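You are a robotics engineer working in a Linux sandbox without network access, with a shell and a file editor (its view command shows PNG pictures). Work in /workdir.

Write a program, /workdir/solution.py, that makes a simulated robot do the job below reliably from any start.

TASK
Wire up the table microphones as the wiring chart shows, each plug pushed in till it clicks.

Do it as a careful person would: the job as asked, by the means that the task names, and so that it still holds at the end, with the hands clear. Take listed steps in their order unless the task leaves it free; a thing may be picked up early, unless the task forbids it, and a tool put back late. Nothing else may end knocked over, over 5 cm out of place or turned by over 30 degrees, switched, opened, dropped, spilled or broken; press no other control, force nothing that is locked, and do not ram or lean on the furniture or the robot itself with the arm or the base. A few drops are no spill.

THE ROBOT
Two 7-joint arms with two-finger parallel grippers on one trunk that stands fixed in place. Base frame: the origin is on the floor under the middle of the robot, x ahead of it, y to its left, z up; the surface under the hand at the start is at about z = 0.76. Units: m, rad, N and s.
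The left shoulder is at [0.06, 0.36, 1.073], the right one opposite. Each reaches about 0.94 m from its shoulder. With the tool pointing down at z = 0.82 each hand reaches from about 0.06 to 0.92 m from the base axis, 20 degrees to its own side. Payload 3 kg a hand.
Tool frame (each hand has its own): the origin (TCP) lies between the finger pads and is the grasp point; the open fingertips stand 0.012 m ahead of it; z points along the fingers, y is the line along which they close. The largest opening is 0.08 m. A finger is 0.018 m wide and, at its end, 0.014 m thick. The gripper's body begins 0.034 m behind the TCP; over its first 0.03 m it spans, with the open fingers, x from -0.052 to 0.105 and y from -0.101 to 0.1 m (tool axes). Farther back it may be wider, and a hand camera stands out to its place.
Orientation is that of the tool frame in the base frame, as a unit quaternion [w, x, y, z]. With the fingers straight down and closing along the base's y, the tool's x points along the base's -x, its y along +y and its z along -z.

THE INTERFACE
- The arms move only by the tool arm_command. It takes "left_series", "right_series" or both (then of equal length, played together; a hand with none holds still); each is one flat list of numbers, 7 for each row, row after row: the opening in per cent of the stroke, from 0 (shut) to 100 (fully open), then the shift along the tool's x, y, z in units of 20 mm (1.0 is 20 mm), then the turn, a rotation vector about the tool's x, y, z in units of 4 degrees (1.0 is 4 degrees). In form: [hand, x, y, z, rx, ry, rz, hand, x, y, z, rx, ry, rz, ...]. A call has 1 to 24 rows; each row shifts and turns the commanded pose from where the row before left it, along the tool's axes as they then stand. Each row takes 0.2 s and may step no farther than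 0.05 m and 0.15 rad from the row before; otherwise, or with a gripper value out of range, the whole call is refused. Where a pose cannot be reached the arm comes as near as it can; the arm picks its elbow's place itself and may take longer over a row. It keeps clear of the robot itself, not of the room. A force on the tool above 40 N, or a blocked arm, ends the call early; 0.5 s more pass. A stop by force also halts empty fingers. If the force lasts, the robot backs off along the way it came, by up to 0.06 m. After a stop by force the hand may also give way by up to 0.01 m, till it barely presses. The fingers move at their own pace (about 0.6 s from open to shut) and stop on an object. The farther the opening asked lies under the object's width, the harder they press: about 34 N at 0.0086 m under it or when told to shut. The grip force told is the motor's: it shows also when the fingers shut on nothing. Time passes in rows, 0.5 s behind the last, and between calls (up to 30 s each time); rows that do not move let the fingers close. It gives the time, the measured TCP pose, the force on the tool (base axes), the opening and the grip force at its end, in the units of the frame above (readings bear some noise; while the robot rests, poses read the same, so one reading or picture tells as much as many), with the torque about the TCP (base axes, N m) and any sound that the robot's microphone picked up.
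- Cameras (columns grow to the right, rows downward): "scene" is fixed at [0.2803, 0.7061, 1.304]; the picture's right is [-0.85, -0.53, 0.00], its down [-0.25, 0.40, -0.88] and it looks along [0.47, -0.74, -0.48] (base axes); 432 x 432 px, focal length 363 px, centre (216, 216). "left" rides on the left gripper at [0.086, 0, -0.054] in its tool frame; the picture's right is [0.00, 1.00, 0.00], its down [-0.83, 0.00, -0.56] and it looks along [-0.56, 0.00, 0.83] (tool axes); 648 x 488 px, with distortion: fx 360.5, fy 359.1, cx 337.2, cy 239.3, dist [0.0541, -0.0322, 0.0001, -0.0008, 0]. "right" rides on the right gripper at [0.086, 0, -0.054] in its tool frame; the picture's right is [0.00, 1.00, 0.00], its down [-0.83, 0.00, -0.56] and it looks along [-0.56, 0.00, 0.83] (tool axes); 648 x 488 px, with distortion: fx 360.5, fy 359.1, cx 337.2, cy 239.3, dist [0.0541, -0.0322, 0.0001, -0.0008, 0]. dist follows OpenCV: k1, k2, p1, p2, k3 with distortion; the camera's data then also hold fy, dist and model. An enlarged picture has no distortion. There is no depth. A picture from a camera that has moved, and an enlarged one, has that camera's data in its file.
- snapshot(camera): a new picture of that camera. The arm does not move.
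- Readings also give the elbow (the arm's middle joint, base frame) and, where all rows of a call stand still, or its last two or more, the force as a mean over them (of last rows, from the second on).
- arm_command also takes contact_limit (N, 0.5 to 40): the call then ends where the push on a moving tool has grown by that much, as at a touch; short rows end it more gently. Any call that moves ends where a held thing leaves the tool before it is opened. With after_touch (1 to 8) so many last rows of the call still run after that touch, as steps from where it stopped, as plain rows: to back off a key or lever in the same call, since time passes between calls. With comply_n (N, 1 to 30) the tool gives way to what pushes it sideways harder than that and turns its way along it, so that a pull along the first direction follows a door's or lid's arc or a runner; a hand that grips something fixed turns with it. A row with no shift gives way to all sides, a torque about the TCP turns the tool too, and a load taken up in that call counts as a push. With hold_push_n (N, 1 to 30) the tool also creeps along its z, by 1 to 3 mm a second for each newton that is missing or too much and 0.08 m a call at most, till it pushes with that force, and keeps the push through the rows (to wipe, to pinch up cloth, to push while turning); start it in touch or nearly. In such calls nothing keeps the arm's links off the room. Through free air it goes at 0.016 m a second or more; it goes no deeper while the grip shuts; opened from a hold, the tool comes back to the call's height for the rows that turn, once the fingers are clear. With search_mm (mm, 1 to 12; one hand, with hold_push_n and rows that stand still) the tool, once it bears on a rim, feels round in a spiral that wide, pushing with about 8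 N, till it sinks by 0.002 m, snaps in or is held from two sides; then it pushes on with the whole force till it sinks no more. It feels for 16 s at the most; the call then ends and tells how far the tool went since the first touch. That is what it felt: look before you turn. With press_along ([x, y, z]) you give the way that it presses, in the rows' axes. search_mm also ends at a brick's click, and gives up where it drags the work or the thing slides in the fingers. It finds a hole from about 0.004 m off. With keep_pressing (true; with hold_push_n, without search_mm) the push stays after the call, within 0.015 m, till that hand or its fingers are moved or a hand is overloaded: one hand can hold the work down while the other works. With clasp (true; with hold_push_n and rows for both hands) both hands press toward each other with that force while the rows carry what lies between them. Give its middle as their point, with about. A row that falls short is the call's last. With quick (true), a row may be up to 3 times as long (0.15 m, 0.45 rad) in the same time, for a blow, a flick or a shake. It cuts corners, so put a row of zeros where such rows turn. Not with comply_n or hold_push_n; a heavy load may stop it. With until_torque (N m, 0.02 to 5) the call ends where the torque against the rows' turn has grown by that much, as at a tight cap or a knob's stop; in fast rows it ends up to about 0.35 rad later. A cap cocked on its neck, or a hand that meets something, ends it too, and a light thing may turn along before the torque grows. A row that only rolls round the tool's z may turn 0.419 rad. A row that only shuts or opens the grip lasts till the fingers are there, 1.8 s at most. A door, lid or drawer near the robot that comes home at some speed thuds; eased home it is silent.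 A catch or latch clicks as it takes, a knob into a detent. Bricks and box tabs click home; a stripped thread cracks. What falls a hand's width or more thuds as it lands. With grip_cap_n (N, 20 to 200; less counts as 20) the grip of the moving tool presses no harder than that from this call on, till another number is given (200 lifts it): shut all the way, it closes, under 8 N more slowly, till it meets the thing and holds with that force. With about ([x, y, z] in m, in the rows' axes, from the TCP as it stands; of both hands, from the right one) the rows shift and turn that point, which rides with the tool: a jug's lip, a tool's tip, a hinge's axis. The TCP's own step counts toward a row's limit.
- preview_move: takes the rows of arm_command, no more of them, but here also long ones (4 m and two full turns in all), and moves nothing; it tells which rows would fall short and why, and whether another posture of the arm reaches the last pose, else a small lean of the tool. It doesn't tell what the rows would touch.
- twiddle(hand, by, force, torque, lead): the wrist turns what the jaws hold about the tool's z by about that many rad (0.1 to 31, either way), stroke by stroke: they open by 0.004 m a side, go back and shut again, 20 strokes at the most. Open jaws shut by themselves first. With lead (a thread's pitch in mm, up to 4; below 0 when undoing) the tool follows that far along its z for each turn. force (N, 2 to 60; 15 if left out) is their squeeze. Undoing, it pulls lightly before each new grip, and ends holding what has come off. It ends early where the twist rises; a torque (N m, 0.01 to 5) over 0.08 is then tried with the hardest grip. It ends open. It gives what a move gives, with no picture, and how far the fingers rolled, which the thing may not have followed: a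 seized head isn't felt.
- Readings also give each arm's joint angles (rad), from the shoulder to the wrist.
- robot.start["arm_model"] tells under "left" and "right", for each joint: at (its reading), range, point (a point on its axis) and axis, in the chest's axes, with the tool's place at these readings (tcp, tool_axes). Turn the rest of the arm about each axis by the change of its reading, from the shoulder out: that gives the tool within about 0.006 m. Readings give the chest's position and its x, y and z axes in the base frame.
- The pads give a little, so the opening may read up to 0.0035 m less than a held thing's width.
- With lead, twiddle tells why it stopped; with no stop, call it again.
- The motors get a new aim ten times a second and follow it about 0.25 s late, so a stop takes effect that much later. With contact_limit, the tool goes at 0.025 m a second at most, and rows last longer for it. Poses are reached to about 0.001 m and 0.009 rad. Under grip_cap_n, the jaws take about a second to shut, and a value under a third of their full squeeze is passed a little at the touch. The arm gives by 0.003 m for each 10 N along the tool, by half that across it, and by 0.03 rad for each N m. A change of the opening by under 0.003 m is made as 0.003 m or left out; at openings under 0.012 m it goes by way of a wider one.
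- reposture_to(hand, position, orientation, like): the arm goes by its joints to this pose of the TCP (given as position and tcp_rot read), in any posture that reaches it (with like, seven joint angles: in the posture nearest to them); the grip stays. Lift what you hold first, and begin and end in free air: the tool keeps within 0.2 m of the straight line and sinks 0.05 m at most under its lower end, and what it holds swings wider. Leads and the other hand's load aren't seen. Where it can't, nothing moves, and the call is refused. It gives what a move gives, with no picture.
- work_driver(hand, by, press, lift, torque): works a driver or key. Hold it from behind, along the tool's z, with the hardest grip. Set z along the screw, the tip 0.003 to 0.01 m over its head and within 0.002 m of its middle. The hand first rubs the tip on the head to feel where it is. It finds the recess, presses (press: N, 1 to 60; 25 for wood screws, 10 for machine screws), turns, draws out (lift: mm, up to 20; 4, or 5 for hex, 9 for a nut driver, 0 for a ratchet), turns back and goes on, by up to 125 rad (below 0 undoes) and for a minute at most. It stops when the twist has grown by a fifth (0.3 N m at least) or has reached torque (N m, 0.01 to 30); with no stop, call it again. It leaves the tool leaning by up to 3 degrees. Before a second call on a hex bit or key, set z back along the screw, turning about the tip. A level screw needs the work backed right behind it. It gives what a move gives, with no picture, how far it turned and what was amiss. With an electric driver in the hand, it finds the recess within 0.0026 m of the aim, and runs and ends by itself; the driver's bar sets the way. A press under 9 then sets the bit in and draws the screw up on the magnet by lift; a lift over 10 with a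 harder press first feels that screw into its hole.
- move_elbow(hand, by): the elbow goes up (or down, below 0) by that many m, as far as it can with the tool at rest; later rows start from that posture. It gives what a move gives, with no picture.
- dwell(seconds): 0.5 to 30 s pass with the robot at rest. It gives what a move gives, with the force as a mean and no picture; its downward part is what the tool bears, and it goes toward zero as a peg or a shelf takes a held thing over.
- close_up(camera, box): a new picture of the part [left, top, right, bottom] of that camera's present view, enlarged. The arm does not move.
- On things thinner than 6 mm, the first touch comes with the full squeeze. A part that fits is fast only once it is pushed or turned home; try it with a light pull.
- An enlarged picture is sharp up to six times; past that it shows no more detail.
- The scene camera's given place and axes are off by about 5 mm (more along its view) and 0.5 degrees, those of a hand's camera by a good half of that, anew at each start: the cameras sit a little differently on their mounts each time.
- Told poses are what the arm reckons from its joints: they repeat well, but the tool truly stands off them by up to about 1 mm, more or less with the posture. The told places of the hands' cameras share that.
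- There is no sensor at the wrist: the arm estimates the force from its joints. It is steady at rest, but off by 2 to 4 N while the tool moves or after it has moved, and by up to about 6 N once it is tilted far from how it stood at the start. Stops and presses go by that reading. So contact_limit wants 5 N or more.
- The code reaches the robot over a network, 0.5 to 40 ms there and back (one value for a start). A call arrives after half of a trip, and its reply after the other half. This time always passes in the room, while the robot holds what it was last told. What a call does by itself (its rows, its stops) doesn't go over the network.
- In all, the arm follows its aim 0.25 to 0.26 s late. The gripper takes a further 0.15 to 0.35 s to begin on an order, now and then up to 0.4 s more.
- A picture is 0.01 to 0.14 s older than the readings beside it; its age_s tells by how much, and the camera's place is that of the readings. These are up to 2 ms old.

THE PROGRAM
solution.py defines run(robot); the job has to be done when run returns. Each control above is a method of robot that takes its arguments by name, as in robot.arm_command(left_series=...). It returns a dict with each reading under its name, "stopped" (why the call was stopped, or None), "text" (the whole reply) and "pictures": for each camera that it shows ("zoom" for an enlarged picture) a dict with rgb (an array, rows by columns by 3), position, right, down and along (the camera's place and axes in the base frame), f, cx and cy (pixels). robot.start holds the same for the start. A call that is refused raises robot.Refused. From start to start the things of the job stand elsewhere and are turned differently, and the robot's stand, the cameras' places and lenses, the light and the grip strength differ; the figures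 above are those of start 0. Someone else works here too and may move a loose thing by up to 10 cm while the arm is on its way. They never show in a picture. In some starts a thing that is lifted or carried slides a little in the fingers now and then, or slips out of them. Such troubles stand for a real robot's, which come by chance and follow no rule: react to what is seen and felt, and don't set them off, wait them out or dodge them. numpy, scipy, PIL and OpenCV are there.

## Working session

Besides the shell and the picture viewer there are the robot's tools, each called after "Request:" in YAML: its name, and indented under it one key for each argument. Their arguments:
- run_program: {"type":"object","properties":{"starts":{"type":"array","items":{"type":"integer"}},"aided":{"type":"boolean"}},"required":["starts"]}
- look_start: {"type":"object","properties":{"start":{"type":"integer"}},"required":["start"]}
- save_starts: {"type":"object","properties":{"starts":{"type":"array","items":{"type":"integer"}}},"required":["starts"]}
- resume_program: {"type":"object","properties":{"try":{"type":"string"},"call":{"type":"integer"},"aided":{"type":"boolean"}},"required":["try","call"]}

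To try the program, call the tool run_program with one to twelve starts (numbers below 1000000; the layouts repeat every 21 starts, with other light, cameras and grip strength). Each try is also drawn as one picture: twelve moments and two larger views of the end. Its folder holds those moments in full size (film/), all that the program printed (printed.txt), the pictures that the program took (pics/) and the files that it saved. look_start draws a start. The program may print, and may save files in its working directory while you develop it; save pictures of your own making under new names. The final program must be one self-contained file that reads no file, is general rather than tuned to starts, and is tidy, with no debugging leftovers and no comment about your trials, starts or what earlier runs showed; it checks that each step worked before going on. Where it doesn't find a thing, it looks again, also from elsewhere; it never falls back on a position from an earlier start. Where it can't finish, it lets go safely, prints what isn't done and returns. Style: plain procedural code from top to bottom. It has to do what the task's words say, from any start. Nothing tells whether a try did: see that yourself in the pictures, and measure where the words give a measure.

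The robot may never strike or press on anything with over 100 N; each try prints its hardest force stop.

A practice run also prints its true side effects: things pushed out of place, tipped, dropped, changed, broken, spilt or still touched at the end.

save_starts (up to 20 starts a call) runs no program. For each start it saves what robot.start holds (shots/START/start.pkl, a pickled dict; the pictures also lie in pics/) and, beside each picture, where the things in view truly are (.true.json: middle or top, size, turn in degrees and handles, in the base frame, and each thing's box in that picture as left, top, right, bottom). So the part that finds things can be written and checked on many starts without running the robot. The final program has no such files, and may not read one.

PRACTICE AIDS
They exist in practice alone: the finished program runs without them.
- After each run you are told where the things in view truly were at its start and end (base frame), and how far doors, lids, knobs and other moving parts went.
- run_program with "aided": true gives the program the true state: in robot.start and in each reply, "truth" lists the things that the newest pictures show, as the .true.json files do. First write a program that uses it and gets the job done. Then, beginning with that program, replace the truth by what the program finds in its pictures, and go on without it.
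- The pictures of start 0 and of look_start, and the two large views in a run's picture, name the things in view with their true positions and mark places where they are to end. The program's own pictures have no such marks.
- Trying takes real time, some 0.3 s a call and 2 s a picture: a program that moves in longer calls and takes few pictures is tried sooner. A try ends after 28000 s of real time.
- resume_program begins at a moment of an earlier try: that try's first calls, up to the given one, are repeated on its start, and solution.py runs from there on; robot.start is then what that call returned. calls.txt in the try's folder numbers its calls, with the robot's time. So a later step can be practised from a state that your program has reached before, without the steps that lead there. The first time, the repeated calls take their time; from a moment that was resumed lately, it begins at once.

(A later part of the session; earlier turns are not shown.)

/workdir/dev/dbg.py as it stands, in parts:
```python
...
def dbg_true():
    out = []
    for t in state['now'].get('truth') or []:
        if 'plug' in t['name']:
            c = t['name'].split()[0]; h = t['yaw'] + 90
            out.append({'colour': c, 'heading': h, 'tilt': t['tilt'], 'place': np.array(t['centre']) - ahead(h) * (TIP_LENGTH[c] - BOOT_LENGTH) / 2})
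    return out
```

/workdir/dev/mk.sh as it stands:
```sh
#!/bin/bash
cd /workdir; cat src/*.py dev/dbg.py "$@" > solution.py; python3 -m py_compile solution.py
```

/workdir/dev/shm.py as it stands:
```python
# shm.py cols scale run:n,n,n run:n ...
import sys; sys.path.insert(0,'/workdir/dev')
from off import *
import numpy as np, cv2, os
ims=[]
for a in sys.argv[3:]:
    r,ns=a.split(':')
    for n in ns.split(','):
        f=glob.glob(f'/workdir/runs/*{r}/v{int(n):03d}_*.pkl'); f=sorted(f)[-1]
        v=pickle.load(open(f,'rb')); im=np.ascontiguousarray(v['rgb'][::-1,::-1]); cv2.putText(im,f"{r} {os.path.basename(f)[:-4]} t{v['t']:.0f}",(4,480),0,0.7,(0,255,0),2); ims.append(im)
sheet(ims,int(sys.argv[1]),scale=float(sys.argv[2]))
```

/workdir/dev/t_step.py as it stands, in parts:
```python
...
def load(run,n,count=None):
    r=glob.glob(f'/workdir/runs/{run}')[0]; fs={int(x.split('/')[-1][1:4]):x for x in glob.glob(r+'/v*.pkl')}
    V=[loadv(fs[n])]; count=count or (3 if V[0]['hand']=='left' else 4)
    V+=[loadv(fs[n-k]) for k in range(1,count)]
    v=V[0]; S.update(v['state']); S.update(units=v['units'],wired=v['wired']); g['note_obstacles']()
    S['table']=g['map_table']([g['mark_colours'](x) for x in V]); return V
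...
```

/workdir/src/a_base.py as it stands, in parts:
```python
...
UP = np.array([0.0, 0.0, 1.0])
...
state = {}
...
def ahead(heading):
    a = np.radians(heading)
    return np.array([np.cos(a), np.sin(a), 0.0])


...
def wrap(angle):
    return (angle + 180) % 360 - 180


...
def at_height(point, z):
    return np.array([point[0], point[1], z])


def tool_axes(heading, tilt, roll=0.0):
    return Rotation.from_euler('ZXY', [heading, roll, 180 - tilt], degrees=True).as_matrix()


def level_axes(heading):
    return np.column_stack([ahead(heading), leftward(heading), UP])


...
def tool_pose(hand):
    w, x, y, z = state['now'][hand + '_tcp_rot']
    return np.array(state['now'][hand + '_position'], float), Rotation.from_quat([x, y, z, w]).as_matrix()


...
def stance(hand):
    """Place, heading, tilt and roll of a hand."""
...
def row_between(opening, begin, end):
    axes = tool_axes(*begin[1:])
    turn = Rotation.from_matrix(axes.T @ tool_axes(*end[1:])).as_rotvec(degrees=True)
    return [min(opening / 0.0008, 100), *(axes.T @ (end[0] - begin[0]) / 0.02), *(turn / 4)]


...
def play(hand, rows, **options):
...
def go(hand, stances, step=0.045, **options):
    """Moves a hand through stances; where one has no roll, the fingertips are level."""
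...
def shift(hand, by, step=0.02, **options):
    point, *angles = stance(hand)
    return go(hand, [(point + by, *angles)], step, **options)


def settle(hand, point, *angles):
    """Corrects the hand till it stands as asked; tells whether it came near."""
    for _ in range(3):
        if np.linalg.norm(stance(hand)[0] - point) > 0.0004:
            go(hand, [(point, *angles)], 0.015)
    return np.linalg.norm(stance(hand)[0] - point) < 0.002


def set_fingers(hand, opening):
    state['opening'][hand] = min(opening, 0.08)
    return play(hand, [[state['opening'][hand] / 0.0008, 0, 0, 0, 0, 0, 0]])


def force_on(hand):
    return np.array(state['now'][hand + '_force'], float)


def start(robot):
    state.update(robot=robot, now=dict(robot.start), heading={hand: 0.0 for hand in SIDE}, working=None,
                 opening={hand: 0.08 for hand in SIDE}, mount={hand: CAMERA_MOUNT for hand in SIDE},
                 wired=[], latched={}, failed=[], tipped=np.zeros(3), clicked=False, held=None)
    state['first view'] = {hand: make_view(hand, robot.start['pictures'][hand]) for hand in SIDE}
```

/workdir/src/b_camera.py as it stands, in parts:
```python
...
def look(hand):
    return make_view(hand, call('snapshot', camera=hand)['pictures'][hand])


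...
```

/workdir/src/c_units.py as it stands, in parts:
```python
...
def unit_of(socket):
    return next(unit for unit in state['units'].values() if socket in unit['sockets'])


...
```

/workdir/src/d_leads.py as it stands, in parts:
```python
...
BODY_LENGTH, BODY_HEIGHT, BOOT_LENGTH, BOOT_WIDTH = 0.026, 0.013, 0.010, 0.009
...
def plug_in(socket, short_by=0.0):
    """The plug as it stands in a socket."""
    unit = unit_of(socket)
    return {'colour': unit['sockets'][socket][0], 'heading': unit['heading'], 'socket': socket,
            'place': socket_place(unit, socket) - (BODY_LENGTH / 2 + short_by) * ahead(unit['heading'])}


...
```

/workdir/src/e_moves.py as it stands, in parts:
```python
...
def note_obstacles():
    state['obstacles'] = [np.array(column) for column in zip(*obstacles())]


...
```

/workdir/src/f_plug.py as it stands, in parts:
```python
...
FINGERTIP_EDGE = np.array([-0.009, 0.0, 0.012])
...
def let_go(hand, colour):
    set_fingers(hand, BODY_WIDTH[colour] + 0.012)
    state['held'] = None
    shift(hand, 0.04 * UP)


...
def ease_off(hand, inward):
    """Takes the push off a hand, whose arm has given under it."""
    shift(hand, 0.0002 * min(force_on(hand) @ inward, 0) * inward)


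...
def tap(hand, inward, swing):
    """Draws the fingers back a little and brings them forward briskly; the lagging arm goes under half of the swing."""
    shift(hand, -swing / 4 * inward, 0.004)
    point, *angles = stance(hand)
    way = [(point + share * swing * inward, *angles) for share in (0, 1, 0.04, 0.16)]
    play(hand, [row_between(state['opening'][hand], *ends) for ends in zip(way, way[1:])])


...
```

```bash
cd /workdir && cat > dev/q4.py <<'EOF'

def restore(robot, f):
    v = pickle.load(open('/workdir/runs/' + f, 'rb'))
    state.update(v['state']); state.update(robot=robot, now=dict(robot.start), units=v['units'], wired=v['wired'], latched={}, clicked=False, held=v['held'], tipped=np.zeros(3))
    note_obstacles(); return v
def rel(socket):
    p = plug_in(socket); A = level_axes(p['heading']); out = []
    for q in dbg_true():
        if q['place'][2] > 0.775 and q['place'][1] > 0.03 and (np.linalg.norm(q['place'] - p['place']) < 0.02):
            out.append([*np.round(1000 * (q['place'] - p['place']) @ A, 1), round(wrap(q['heading'] - p['heading']), 1), q['tilt']])
    return out
def to_shoulders(held, socket):
    hand, unit = held['hand'], unit_of(socket); inward = ahead(unit['heading'])
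    point, axes = tool_pose(hand)
    back = at_height(point + axes @ held['middle'], unit['sockets'][socket][2]) - BODY_LENGTH / 2 * inward
    angles = stance(hand)[1], 20, 0
    touching = back - tool_axes(*angles) @ FINGERTIP_EDGE
    set_fingers(hand, held['width'] + 0.007)
    go(hand, [(touching - 0.006 * inward, *angles)], 0.005)
    settle(hand, touching - 0.006 * inward, *angles)
    set_fingers(hand, BOOT_WIDTH + 0.001)
def push_to(hand, inward, want, socket, unloaded=None):
    unloaded = force_on(hand) @ inward if unloaded is None else unloaded; begin = stance(hand)[0]
    for _ in range(12):
        push = unloaded - force_on(hand) @ inward
        if push > want - 2 or state['clicked']: break
        shift(hand, min(0.002, (want - push) / 4000) * inward)
    print('pushed', round(1000 * (stance(hand)[0] - begin) @ inward, 1), round(push, 1), rel(socket), state['clicked'])
    return unloaded
def run(robot):
    t = robot.start['t']
    f, socket = ('034_start47/v151_before.pkl', 'recorder IN') if t > 830 else ('034_start51/v130_before.pkl', 'control USB')
    v = restore(robot, f); held = v['held']; hand = held['hand']; A = level_axes(unit_of(socket)['heading']); inward = A[:, 0]
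    look(hand); print('start', rel(socket))
    push_to(hand, inward, 16, socket); ease_off(hand, inward)
    to_shoulders(held, socket); look(hand); print('free', rel(socket))
    unloaded = push_to(hand, inward, 15, socket)
    begin = stance(hand)[0]; at = np.zeros(3)
    for l, u in [(0, 1), (1, 0), (0, -1), (-1, 0)] * 2 + [(0, 2), (2, 0), (0, -2), (-2, 0)] * 2:
        if state['clicked']: break
        push = unloaded - force_on(hand) @ inward
        to = A @ [0, 0.0008 * l, 0.0008 * u]
        shift(hand, to - at + np.clip((16 - push) / 5000, -0.001, 0.0015) * inward); at = to
        print(l, u, np.round(1000 * (stance(hand)[0] - begin) @ A, 1), np.round(force_on(hand) @ A, 1), rel(socket), state['clicked'])
    ease_off(hand, inward); let_go(hand, held['colour'])
EOF
dev/mk.sh dev/q4.py
```

```text
(no output)
```

Request:
resume_program:
  try: "034_start47"
  call: 652
  aided: true

```text
start 47: the program ran to its end; ended at 869 s after 42 calls; force stops 2, the hardest at 46 N; side effects: none; picture: runs/035_start47/film.png
truly, at the start (base frame, m): red audio lead middle [0.628, 0.073, 0.763]; red audio plug middle [0.605, 0.237, 0.766], turned 8.0 degrees; red audio plug middle [0.65, -0.09, 0.766], turned -172.0 degrees; white usb lead middle [0.695, 0.196, 0.764]; white usb plug middle [0.665, 0.356, 0.766], turned 11.0 degrees; white usb plug middle [0.73, 0.038, 0.767], turned -167.0 degrees; blue network lead middle [0.703, 0.099, 0.763]; blue network plug middle [0.705, 0.263, 0.766], turned 1.0 degrees; blue network plug middle [0.701, -0.065, 0.766], turned 180.0 degrees; blue network lead middle [0.603, -0.348, 0.763]; blue network plug middle [0.596, -0.183, 0.766], turned 2.0 degrees; blue network plug middle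 [0.609, -0.512, 0.766], turned -178.0 degrees; blue network lead middle [0.758, -0.365, 0.763]; blue network plug middle [0.768, -0.201, 0.766], turned -4.0 degrees; blue network plug middle [0.747, -0.529, 0.766], turned 176.0 degrees; blue network lead middle [0.707, -0.394, 0.763]
truly, at the end (base frame, m): red audio lead middle [0.667, 0.251, 0.799]; red audio plug middle [0.758, 0.285, 0.784], turned -90.0 degrees; red audio plug middle [0.755, 0.233, 0.839], turned -89.0 degrees; white usb lead middle [0.732, 0.209, 0.821]; white usb plug middle [0.758, 0.144, 0.84], turned -90.0 degrees; white usb plug middle [0.757, 0.19, 0.784], turned -90.0 degrees; blue network lead middle [0.669, 0.067, 0.772]; blue network plug middle [0.759, 0.106, 0.784], turned -91.0 degrees; blue network plug middle [0.754, 0.013, 0.784], turned -92.0 degrees; blue network lead middle [0.701, -0.248, 0.773]; blue network plug middle [0.786, -0.205, 0.784], turned -92.0 degrees; blue network plug middle [0.793, -0.3, 0.784], turned -88.0 degrees; blue network lead middle [0.718, -0.41, 0.774]; blue network plug middle [0.792, -0.362, 0.784], turned -93.0 degrees; blue network plug middle [0.82, -0.455, 0.785], turned -87.0 degrees; blue network lead middle [0.68, -0.096, 0.773]
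start [[np.float64(-8.5), np.float64(-0.0), np.float64(0.0), np.float64(-0.0), 89]]
pushed 5.0 16.6 [[np.float64(-3.5), np.float64(-0.1), np.float64(0.0), np.float64(-0.0), 89]] False
free [[np.float64(-3.5), np.float64(-0.1), np.float64(0.0), np.float64(-0.0), 90]]
pushed 9.3 14.8 [[np.float64(-3.5), np.float64(-0.1), np.float64(-1.0), np.float64(-0.0), 92]] False
0 1 [-0.  -0.2  0. ] [-13.3   1.4  -0.4] [[np.float64(-3.5), np.float64(-0.1), np.float64(-1.0), np.float64(-0.0), 92]] False
1 0 [-0.  -0.1 -0.1] [-12.9  -0.5   1.1] [[np.float64(-3.5), np.float64(-0.1), np.float64(-1.0), np.float64(-0.0), 92]] False
0 -1 [ 0.1 -0.1 -0.1] [-15.7   0.6   1.7] [[np.float64(-3.5), np.float64(-0.1), np.float64(-1.0), np.float64(-0.0), 92]] False
-1 0 [-0.  -0.1 -0.1] [-14.1   1.6   1.3] [[np.float64(-3.5), np.float64(-0.1), np.float64(-1.0), np.float64(-0.0), 92]] False
0 1 [-0.  -0.2 -0.1] [-13.3   1.3  -0.3] [[np.float64(-3.5), np.float64(-0.1), np.float64(-1.0), np.float64(-0.0), 92]] False
1 0 [ 0.1 -0.2 -0.1] [-15.6   0.6   1.6] [[np.float64(-3.5), np.float64(-0.1), np.float64(-1.0), np.float64(-0.0), 92]] False
0 -1 [ 0.1 -0.2 -0.1] [-15.7   0.7   1.7] [[np.float64(-3.5), np.float64(-0.1), np.float64(-1.0), np.float64(-0.0), 92]] False
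-1 0 [ 0.1 -0.2 -0.1] [-14.1   1.6   1.4] [[np.float64(-3.5), np.float64(-0.1), np.float64(-1.0), np.float64(-0.0), 92]] False
0 2 [ 0.1 -0.1  0.2] [-14.2   0.7  -1.4] [[np.float64(-3.5), np.float64(-0.1), np.float64(-1.0), np.float64(-0.0), 92]] False
2 0 [ 0.2 -0.  -0.1] [-17.    0.1   1.5] [[np.float64(-3.5), np.float64(-0.1), np.float64(-1.0), np.float64(-0.0), 92]] False
0 -2 [ 0.2 -0.  -0.2] [-14.7   2.2   3.1] [[np.float64(-3.5), np.float64(-0.1), np.float64(-1.0), np.float64(-0.0), 92]] False
-2 0 [ 0.4 -0.6 -0.3] [-15.    3.9   2.2] [[np.float64(-3.5), np.float64(-0.1), np.float64(-1.0), np.float64(-0.0), 92]] False
0 2 [ 0.5 -0.3  0.1] [-14.9   1.2  -0.8] [[np.float64(-3.5), np.float64(-0.1), np.float64(-1.0), np.float64(-0.0), 91]] False
2 0 [ 0.5  0.1 -0.4] [-14.7  -0.    1.4] [[np.float64(-3.5), np.float64(-0.1), np.float64(-1.0), np.float64(-1.0), 92]] False
0 -2 [ 0.5 -0.  -0.5] [-15.2   2.7   3.4] [[np.float64(-3.5), np.float64(-0.1), np.float64(-1.0), np.float64(-1.0), 92]] False
-2 0 [ 0.5 -0.6  0. ] [-15.1   4.5   2.2] [[np.float64(-3.5), np.float64(-0.1), np.float64(-1.0), np.float64(-0.0), 92]] False
```

Request:
resume_program:
  try: "034_start51"
  call: 598
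  aided: true

```text
start 51: the program ran to its end; ended at 835 s after 31 calls; force stops 0; side effects: none; picture: runs/036_start51/film.png
truly, at the start (base frame, m): red audio lead middle [0.668, -0.048, 0.765]; red audio plug middle [0.625, 0.112, 0.766], turned 13.0 degrees; red audio plug middle [0.697, -0.21, 0.766], turned -178.0 degrees; white usb lead middle [0.7, 0.06, 0.763]; white usb plug middle [0.645, 0.213, 0.766], turned 20.0 degrees; white usb plug middle [0.755, -0.093, 0.766], turned -160.0 degrees; blue network lead middle [0.671, 0.009, 0.764]; blue network plug middle [0.696, 0.171, 0.767], turned -8.0 degrees; blue network plug middle [0.646, -0.154, 0.766], turned 174.0 degrees; blue network lead middle [0.606, -0.403, 0.763]; blue network plug middle [0.6, -0.238, 0.766], turned 2.0 degrees; blue network plug middle [0.612, -0.567, 0.766], turned -178.0 degrees; blue network lead middle [0.746, -0.366, 0.763]; blue network plug middle [0.751, -0.202, 0.766], turned -2.0 degrees; blue network plug middle [0.741, -0.531, 0.766], turned 178.0 degrees; blue network lead middle [0.731, -0.436, 0.765]
truly, at the end (base frame, m): red audio lead middle [0.674, -0.042, 0.764]; red audio plug middle [0.607, 0.103, 0.767], turned 36.0 degrees; red audio plug middle [0.696, -0.204, 0.766], turned -179.0 degrees; white usb lead middle [0.683, 0.122, 0.767]; white usb plug middle [0.803, 0.147, 0.783], turned -97.0 degrees; white usb plug middle [0.72, 0.039, 0.766], turned -117.0 degrees; blue network lead middle [0.706, 0.021, 0.773]; blue network plug middle [0.798, 0.062, 0.784], turned -97.0 degrees; blue network plug middle [0.789, -0.033, 0.784], turned -89.0 degrees; blue network lead middle [0.702, -0.139, 0.773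]; blue network plug middle [0.789, -0.096, 0.784], turned -93.0 degrees; blue network plug middle [0.791, -0.193, 0.784], turned -88.0 degrees; blue network lead middle [0.708, -0.451, 0.773]; blue network plug middle [0.81, -0.415, 0.784], turned -89.0 degrees; blue network plug middle [0.778, -0.51, 0.784], turned -88.0 degrees; blue network lead middle [0.712, -0.316, 0.772]
start [[np.float64(-6.8), np.float64(-0.7), np.float64(-2.0), np.float64(-0.5), 94]]
pushed 1.5 14.2 [[np.float64(-5.8), np.float64(-0.6), np.float64(-2.0), np.float64(0.5), 94]] False
free [[np.float64(-5.8), np.float64(-0.6), np.float64(-2.0), np.float64(-0.5), 94]]
pushed 6.3 14.2 [[np.float64(-5.8), np.float64(-0.6), np.float64(-2.0), np.float64(0.5), 95]] False
0 1 [-0.   0.1  0.1] [-13.5   0.3   0.9] [[np.float64(-5.8), np.float64(-0.6), np.float64(-2.0), np.float64(0.5), 95]] False
1 0 [0.5 0.3 0.4] [-13.7  -0.4   0.8] [[np.float64(-4.8), np.float64(-0.5), np.float64(-2.0), np.float64(-0.5), 95]] False
0 -1 [ 1.   0.2 -0.2] [-15.6   0.4   1.9] [[np.float64(-4.8), np.float64(-0.5), np.float64(-2.0), np.float64(-0.5), 96]] False
-1 0 [0.9 0.1 0.2] [-13.4   1.4   1.6] [[np.float64(-4.8), np.float64(-0.5), np.float64(-2.0), np.float64(-0.5), 95]] False
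0 1 [ 1.  -0.   0.2] [-15.6   1.    1.3] [[np.float64(-4.8), np.float64(-0.5), np.float64(-2.0), np.float64(-0.5), 95]] False
1 0 [1.2 0.3 0.5] [-14.   -0.1   1.8] [[np.float64(-4.8), np.float64(-0.5), np.float64(-2.0), np.float64(-0.5), 95]] False
0 -1 [1.5 0.3 0.1] [-16.2   1.1   2.2] [[np.float64(-4.8), np.float64(-0.5), np.float64(-2.0), np.float64(-0.5), 95]] False
-1 0 [1.5 0.1 0.7] [-13.    1.4   2.1] [[np.float64(-4.8), np.float64(-0.5), np.float64(-2.0), np.float64(-0.5), 94]] False
0 2 [ 2.5 -0.1  1.7] [-12.3   0.8  -0.3] [[np.float64(-3.8), np.float64(-0.4), np.float64(-1.0), np.float64(-0.5), 92]] False
2 0 [3.3 0.9 1. ] [-10.5  -0.    1.7] [[np.float64(-1.8), np.float64(-0.2), np.float64(-1.0), np.float64(-1.5), 94]] True
```

```bash
cd /workdir
python3 - <<'EOF'
s=open('/workdir/dev/q4.py').read()
s=s[:s.index('def run(')]+'''def ref():
    return [np.round(q['place'][:2] * 1000).tolist() + [round(q['heading']), q['tilt']] for q in dbg_true() if q['place'][2] > 0.775 and q['colour'] == 'red']
def run(robot):
    f, socket = ('034_start47/v151_before.pkl', 'recorder IN')
    v = restore(robot, f); held = v['held']; hand = held['hand']; A = level_axes(unit_of(socket)['heading']); inward = A[:, 0]
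    look(hand); print('start', ref())
    push_to(hand, inward, 20, socket); ease_off(hand, inward)
    to_shoulders(held, socket); look(hand); print('free', ref())
    push_to(hand, inward, 12, socket)
    for k in range(3):
        if state['clicked']: break
        ease_off(hand, inward); p0 = stance(hand)[0]
        shift(hand, -0.014 * inward + 0.001 * UP, 0.004)
        point, *angles = stance(hand); print('back', np.round(1000 * (point - p0) @ A, 1), ref())
        way = [(point + reach * inward, *angles) for reach in (0, 0.049, 0.002, 0.008)]
        r = play(hand, [row_between(state['opening'][hand], *ends) for ends in zip(way, way[1:])])
        print('tap', (r['stopped'] or '')[:80], np.round(1000 * (stance(hand)[0] - p0) @ A, 1), ref(), state['clicked'])
        if not state['clicked']: push_to(hand, inward, 10, socket); print(ref())
    let_go(hand, held['colour'])
'''
open('/workdir/dev/q5.py','w').write(s)
EOF
dev/mk.sh dev/q5.py
```

```text
(no output)
```

Request:
resume_program:
  try: "034_start47"
  call: 652
  aided: true

```text
start 47: the program ran to its end; ended at 858 s after 27 calls; force stops 1, the hardest at 67 N; side effects: none; picture: runs/037_start47/film.png
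truly, at the start (base frame, m): red audio lead middle [0.628, 0.073, 0.763]; red audio plug middle [0.605, 0.237, 0.766], turned 8.0 degrees; red audio plug middle [0.65, -0.09, 0.766], turned -172.0 degrees; white usb lead middle [0.695, 0.196, 0.764]; white usb plug middle [0.665, 0.356, 0.766], turned 11.0 degrees; white usb plug middle [0.73, 0.038, 0.767], turned -167.0 degrees; blue network lead middle [0.703, 0.099, 0.763]; blue network plug middle [0.705, 0.263, 0.766], turned 1.0 degrees; blue network plug middle [0.701, -0.065, 0.766], turned 180.0 degrees; blue network lead middle [0.603, -0.348, 0.763]; blue network plug middle [0.596, -0.183, 0.766], turned 2.0 degrees; blue network plug middle [0.609, -0.512, 0.766], turned -178.0 degrees; blue network lead middle [0.758, -0.365, 0.763]; blue network plug middle [0.768, -0.201, 0.766], turned -4.0 degrees; blue network plug middle [0.747, -0.529, 0.766], turned 176.0 degrees; blue network lead middle [0.707, -0.394, 0.763]
truly, at the end (base frame, m): red audio lead middle [0.671, 0.251, 0.799]; red audio plug middle [0.76, 0.285, 0.784], turned -90.0 degrees; red audio plug middle [0.76, 0.233, 0.839], turned -90.0 degrees; white usb lead middle [0.734, 0.209, 0.821]; white usb plug middle [0.759, 0.144, 0.84], turned -90.0 degrees; white usb plug middle [0.759, 0.191, 0.784], turned -91.0 degrees; blue network lead middle [0.67, 0.067, 0.772]; blue network plug middle [0.761, 0.106, 0.784], turned -92.0 degrees; blue network plug middle [0.754, 0.013, 0.784], turned -92.0 degrees; blue network lead middle [0.701, -0.248, 0.773]; blue network plug middle [0.786, -0.205, 0.784], turned -92.0 degrees; blue network plug middle [0.793, -0.3, 0.784], turned -88.0 degrees; blue network lead middle [0.718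, -0.41, 0.774]; blue network plug middle [0.792, -0.362, 0.784], turned -93.0 degrees; blue network plug middle [0.82, -0.455, 0.785], turned -87.0 degrees; blue network lead middle [0.68, -0.096, 0.773]
start [[755.0, 285.0, 1, 90], [748.0, 233.0, 1, 89]]
pushed 4.9 19.3 [[np.float64(-3.5), np.float64(-0.1), np.float64(0.0), np.float64(-0.0), 89]] False
free [[755.0, 285.0, 1, 90], [753.0, 233.0, 1, 90]]
pushed 9.6 10.9 [[np.float64(-3.5), np.float64(-0.1), np.float64(0.0), np.float64(-0.0), 91]] False
back [-13.2   0.2   1.9] [[755.0, 285.0, 1, 90], [753.0, 233.0, 1, 90]]
tap stopped in row 2 (left hand): the force on the tool passed its limit at 67 N (th [ 4.9 -0.3  0.7] [[758.0, 285.0, 0, 90], [758.0, 233.0, 1, 92]] True
```

```bash
cd /workdir && grep -h "TAP" runs/034_start47/log.txt runs/033*/log.txt runs/034_start51/log.txt; python3 - <<'EOF'
import re
for r in ('034_start47','033_start44','033_start49','034_start51'):
    T={int(l.split()[0]):float(l.split()[1]) for l in open(f'/workdir/runs/{r}/calls.txt') if l.split()[0].isdigit()}
    for l in open(f'/workdir/runs/{r}/log.txt'):
        if 'TAP' in l:
            c=int(re.search(r'c(\d+)',l)[1]); print(r,c,[round(T[k]-T[k-1],1) for k in range(c-2,c+3)])
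EOF
python3 dev/shm.py 3 0.6 47:151,152,154
```

```text
[864|152|c682]   TAP 5.3 False
[872|152|c691]   TAP 11.2 False
[884|152|c704]   TAP 21.0 True
[74|14|c57]   TAP 1.0 True
[306|61|c224]   TAP 4.6 True
[355|68|c270]   TAP 6.7 True
[62|11|c50]   TAP 0.852 True
[110|18|c95]   TAP 6.0 True
[153|25|c136]   TAP 21.7 True
[204|32|c182]   TAP 24.2 True
[835|131|c625]   TAP 2.5 True
034_start47 682 [0.7, 1.1, 1.1, 0.7, 1.0]
034_start47 691 [0.7, 1.1, 1.1, 0.8, 0.9]
034_start47 704 [0.7, 1.3, 1.2, 0.8, 1.1]
033_start44 57 [0.7, 1.2, 0.9, 0.7, 1.1]
033_start44 224 [0.7, 1.3, 0.8, 0.7, 0.9]
033_start44 270 [0.7, 1.3, 0.8, 0.7, 1.1]
033_start49 50 [0.7, 1.1, 0.9, 0.7, 1.1]
033_start49 95 [0.7, 1.4, 1.1, 0.7, 1.1]
033_start49 136 [0.7, 1.1, 0.9, 0.7, 1.1]
033_start49 182 [0.8, 1.2, 1.2, 0.7, 0.9]
034_start51 625 [0.7, 1.1, 0.9, 0.7, 1.1]
```

View /workdir/v/a.png

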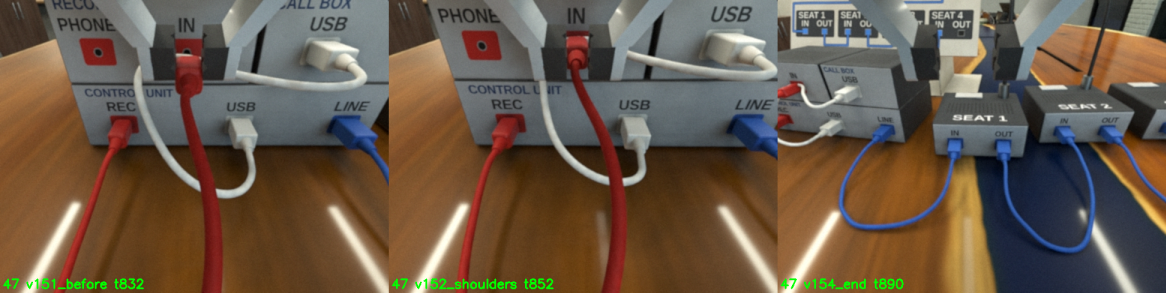

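```bash
cd /workdir && ls runs/035_start47/ runs/035_start47/film runs/035_start47/pics | head -40; python3 - <<'EOF'
import cv2,glob,numpy as np
fs=sorted(glob.glob('/workdir/runs/035_start47/pics/*left.png')); print(len(fs),fs[:3])
ims=[cv2.resize(cv2.imread(f)[::-1,::-1][0:240,180:460],None,fx=2,fy=2,interpolation=cv2.INTER_CUBIC) for f in (fs[0],fs[len(fs)//2],fs[-1])]
cv2.imwrite('/workdir/v/a.png',np.hstack(ims))
EOF
```

```text
runs/035_start47/:
calls.txt
film
film.png
pics
printed.txt
solution.py

runs/035_start47/film:
00_0s.png
01_37s.png
02_77s.png
03_101s.png
04_150s.png
05_210s.png
06_291s.png
07_403s.png
08_555s.png
09_652s.png
10_766s.png
11_869s.png

runs/035_start47/pics:
707_left.json
707_left.png
722_left.json
722_left.png
2 ['/workdir/runs/035_start47/pics/707_left.png', '/workdir/runs/035_start47/pics/722_left.png']
```

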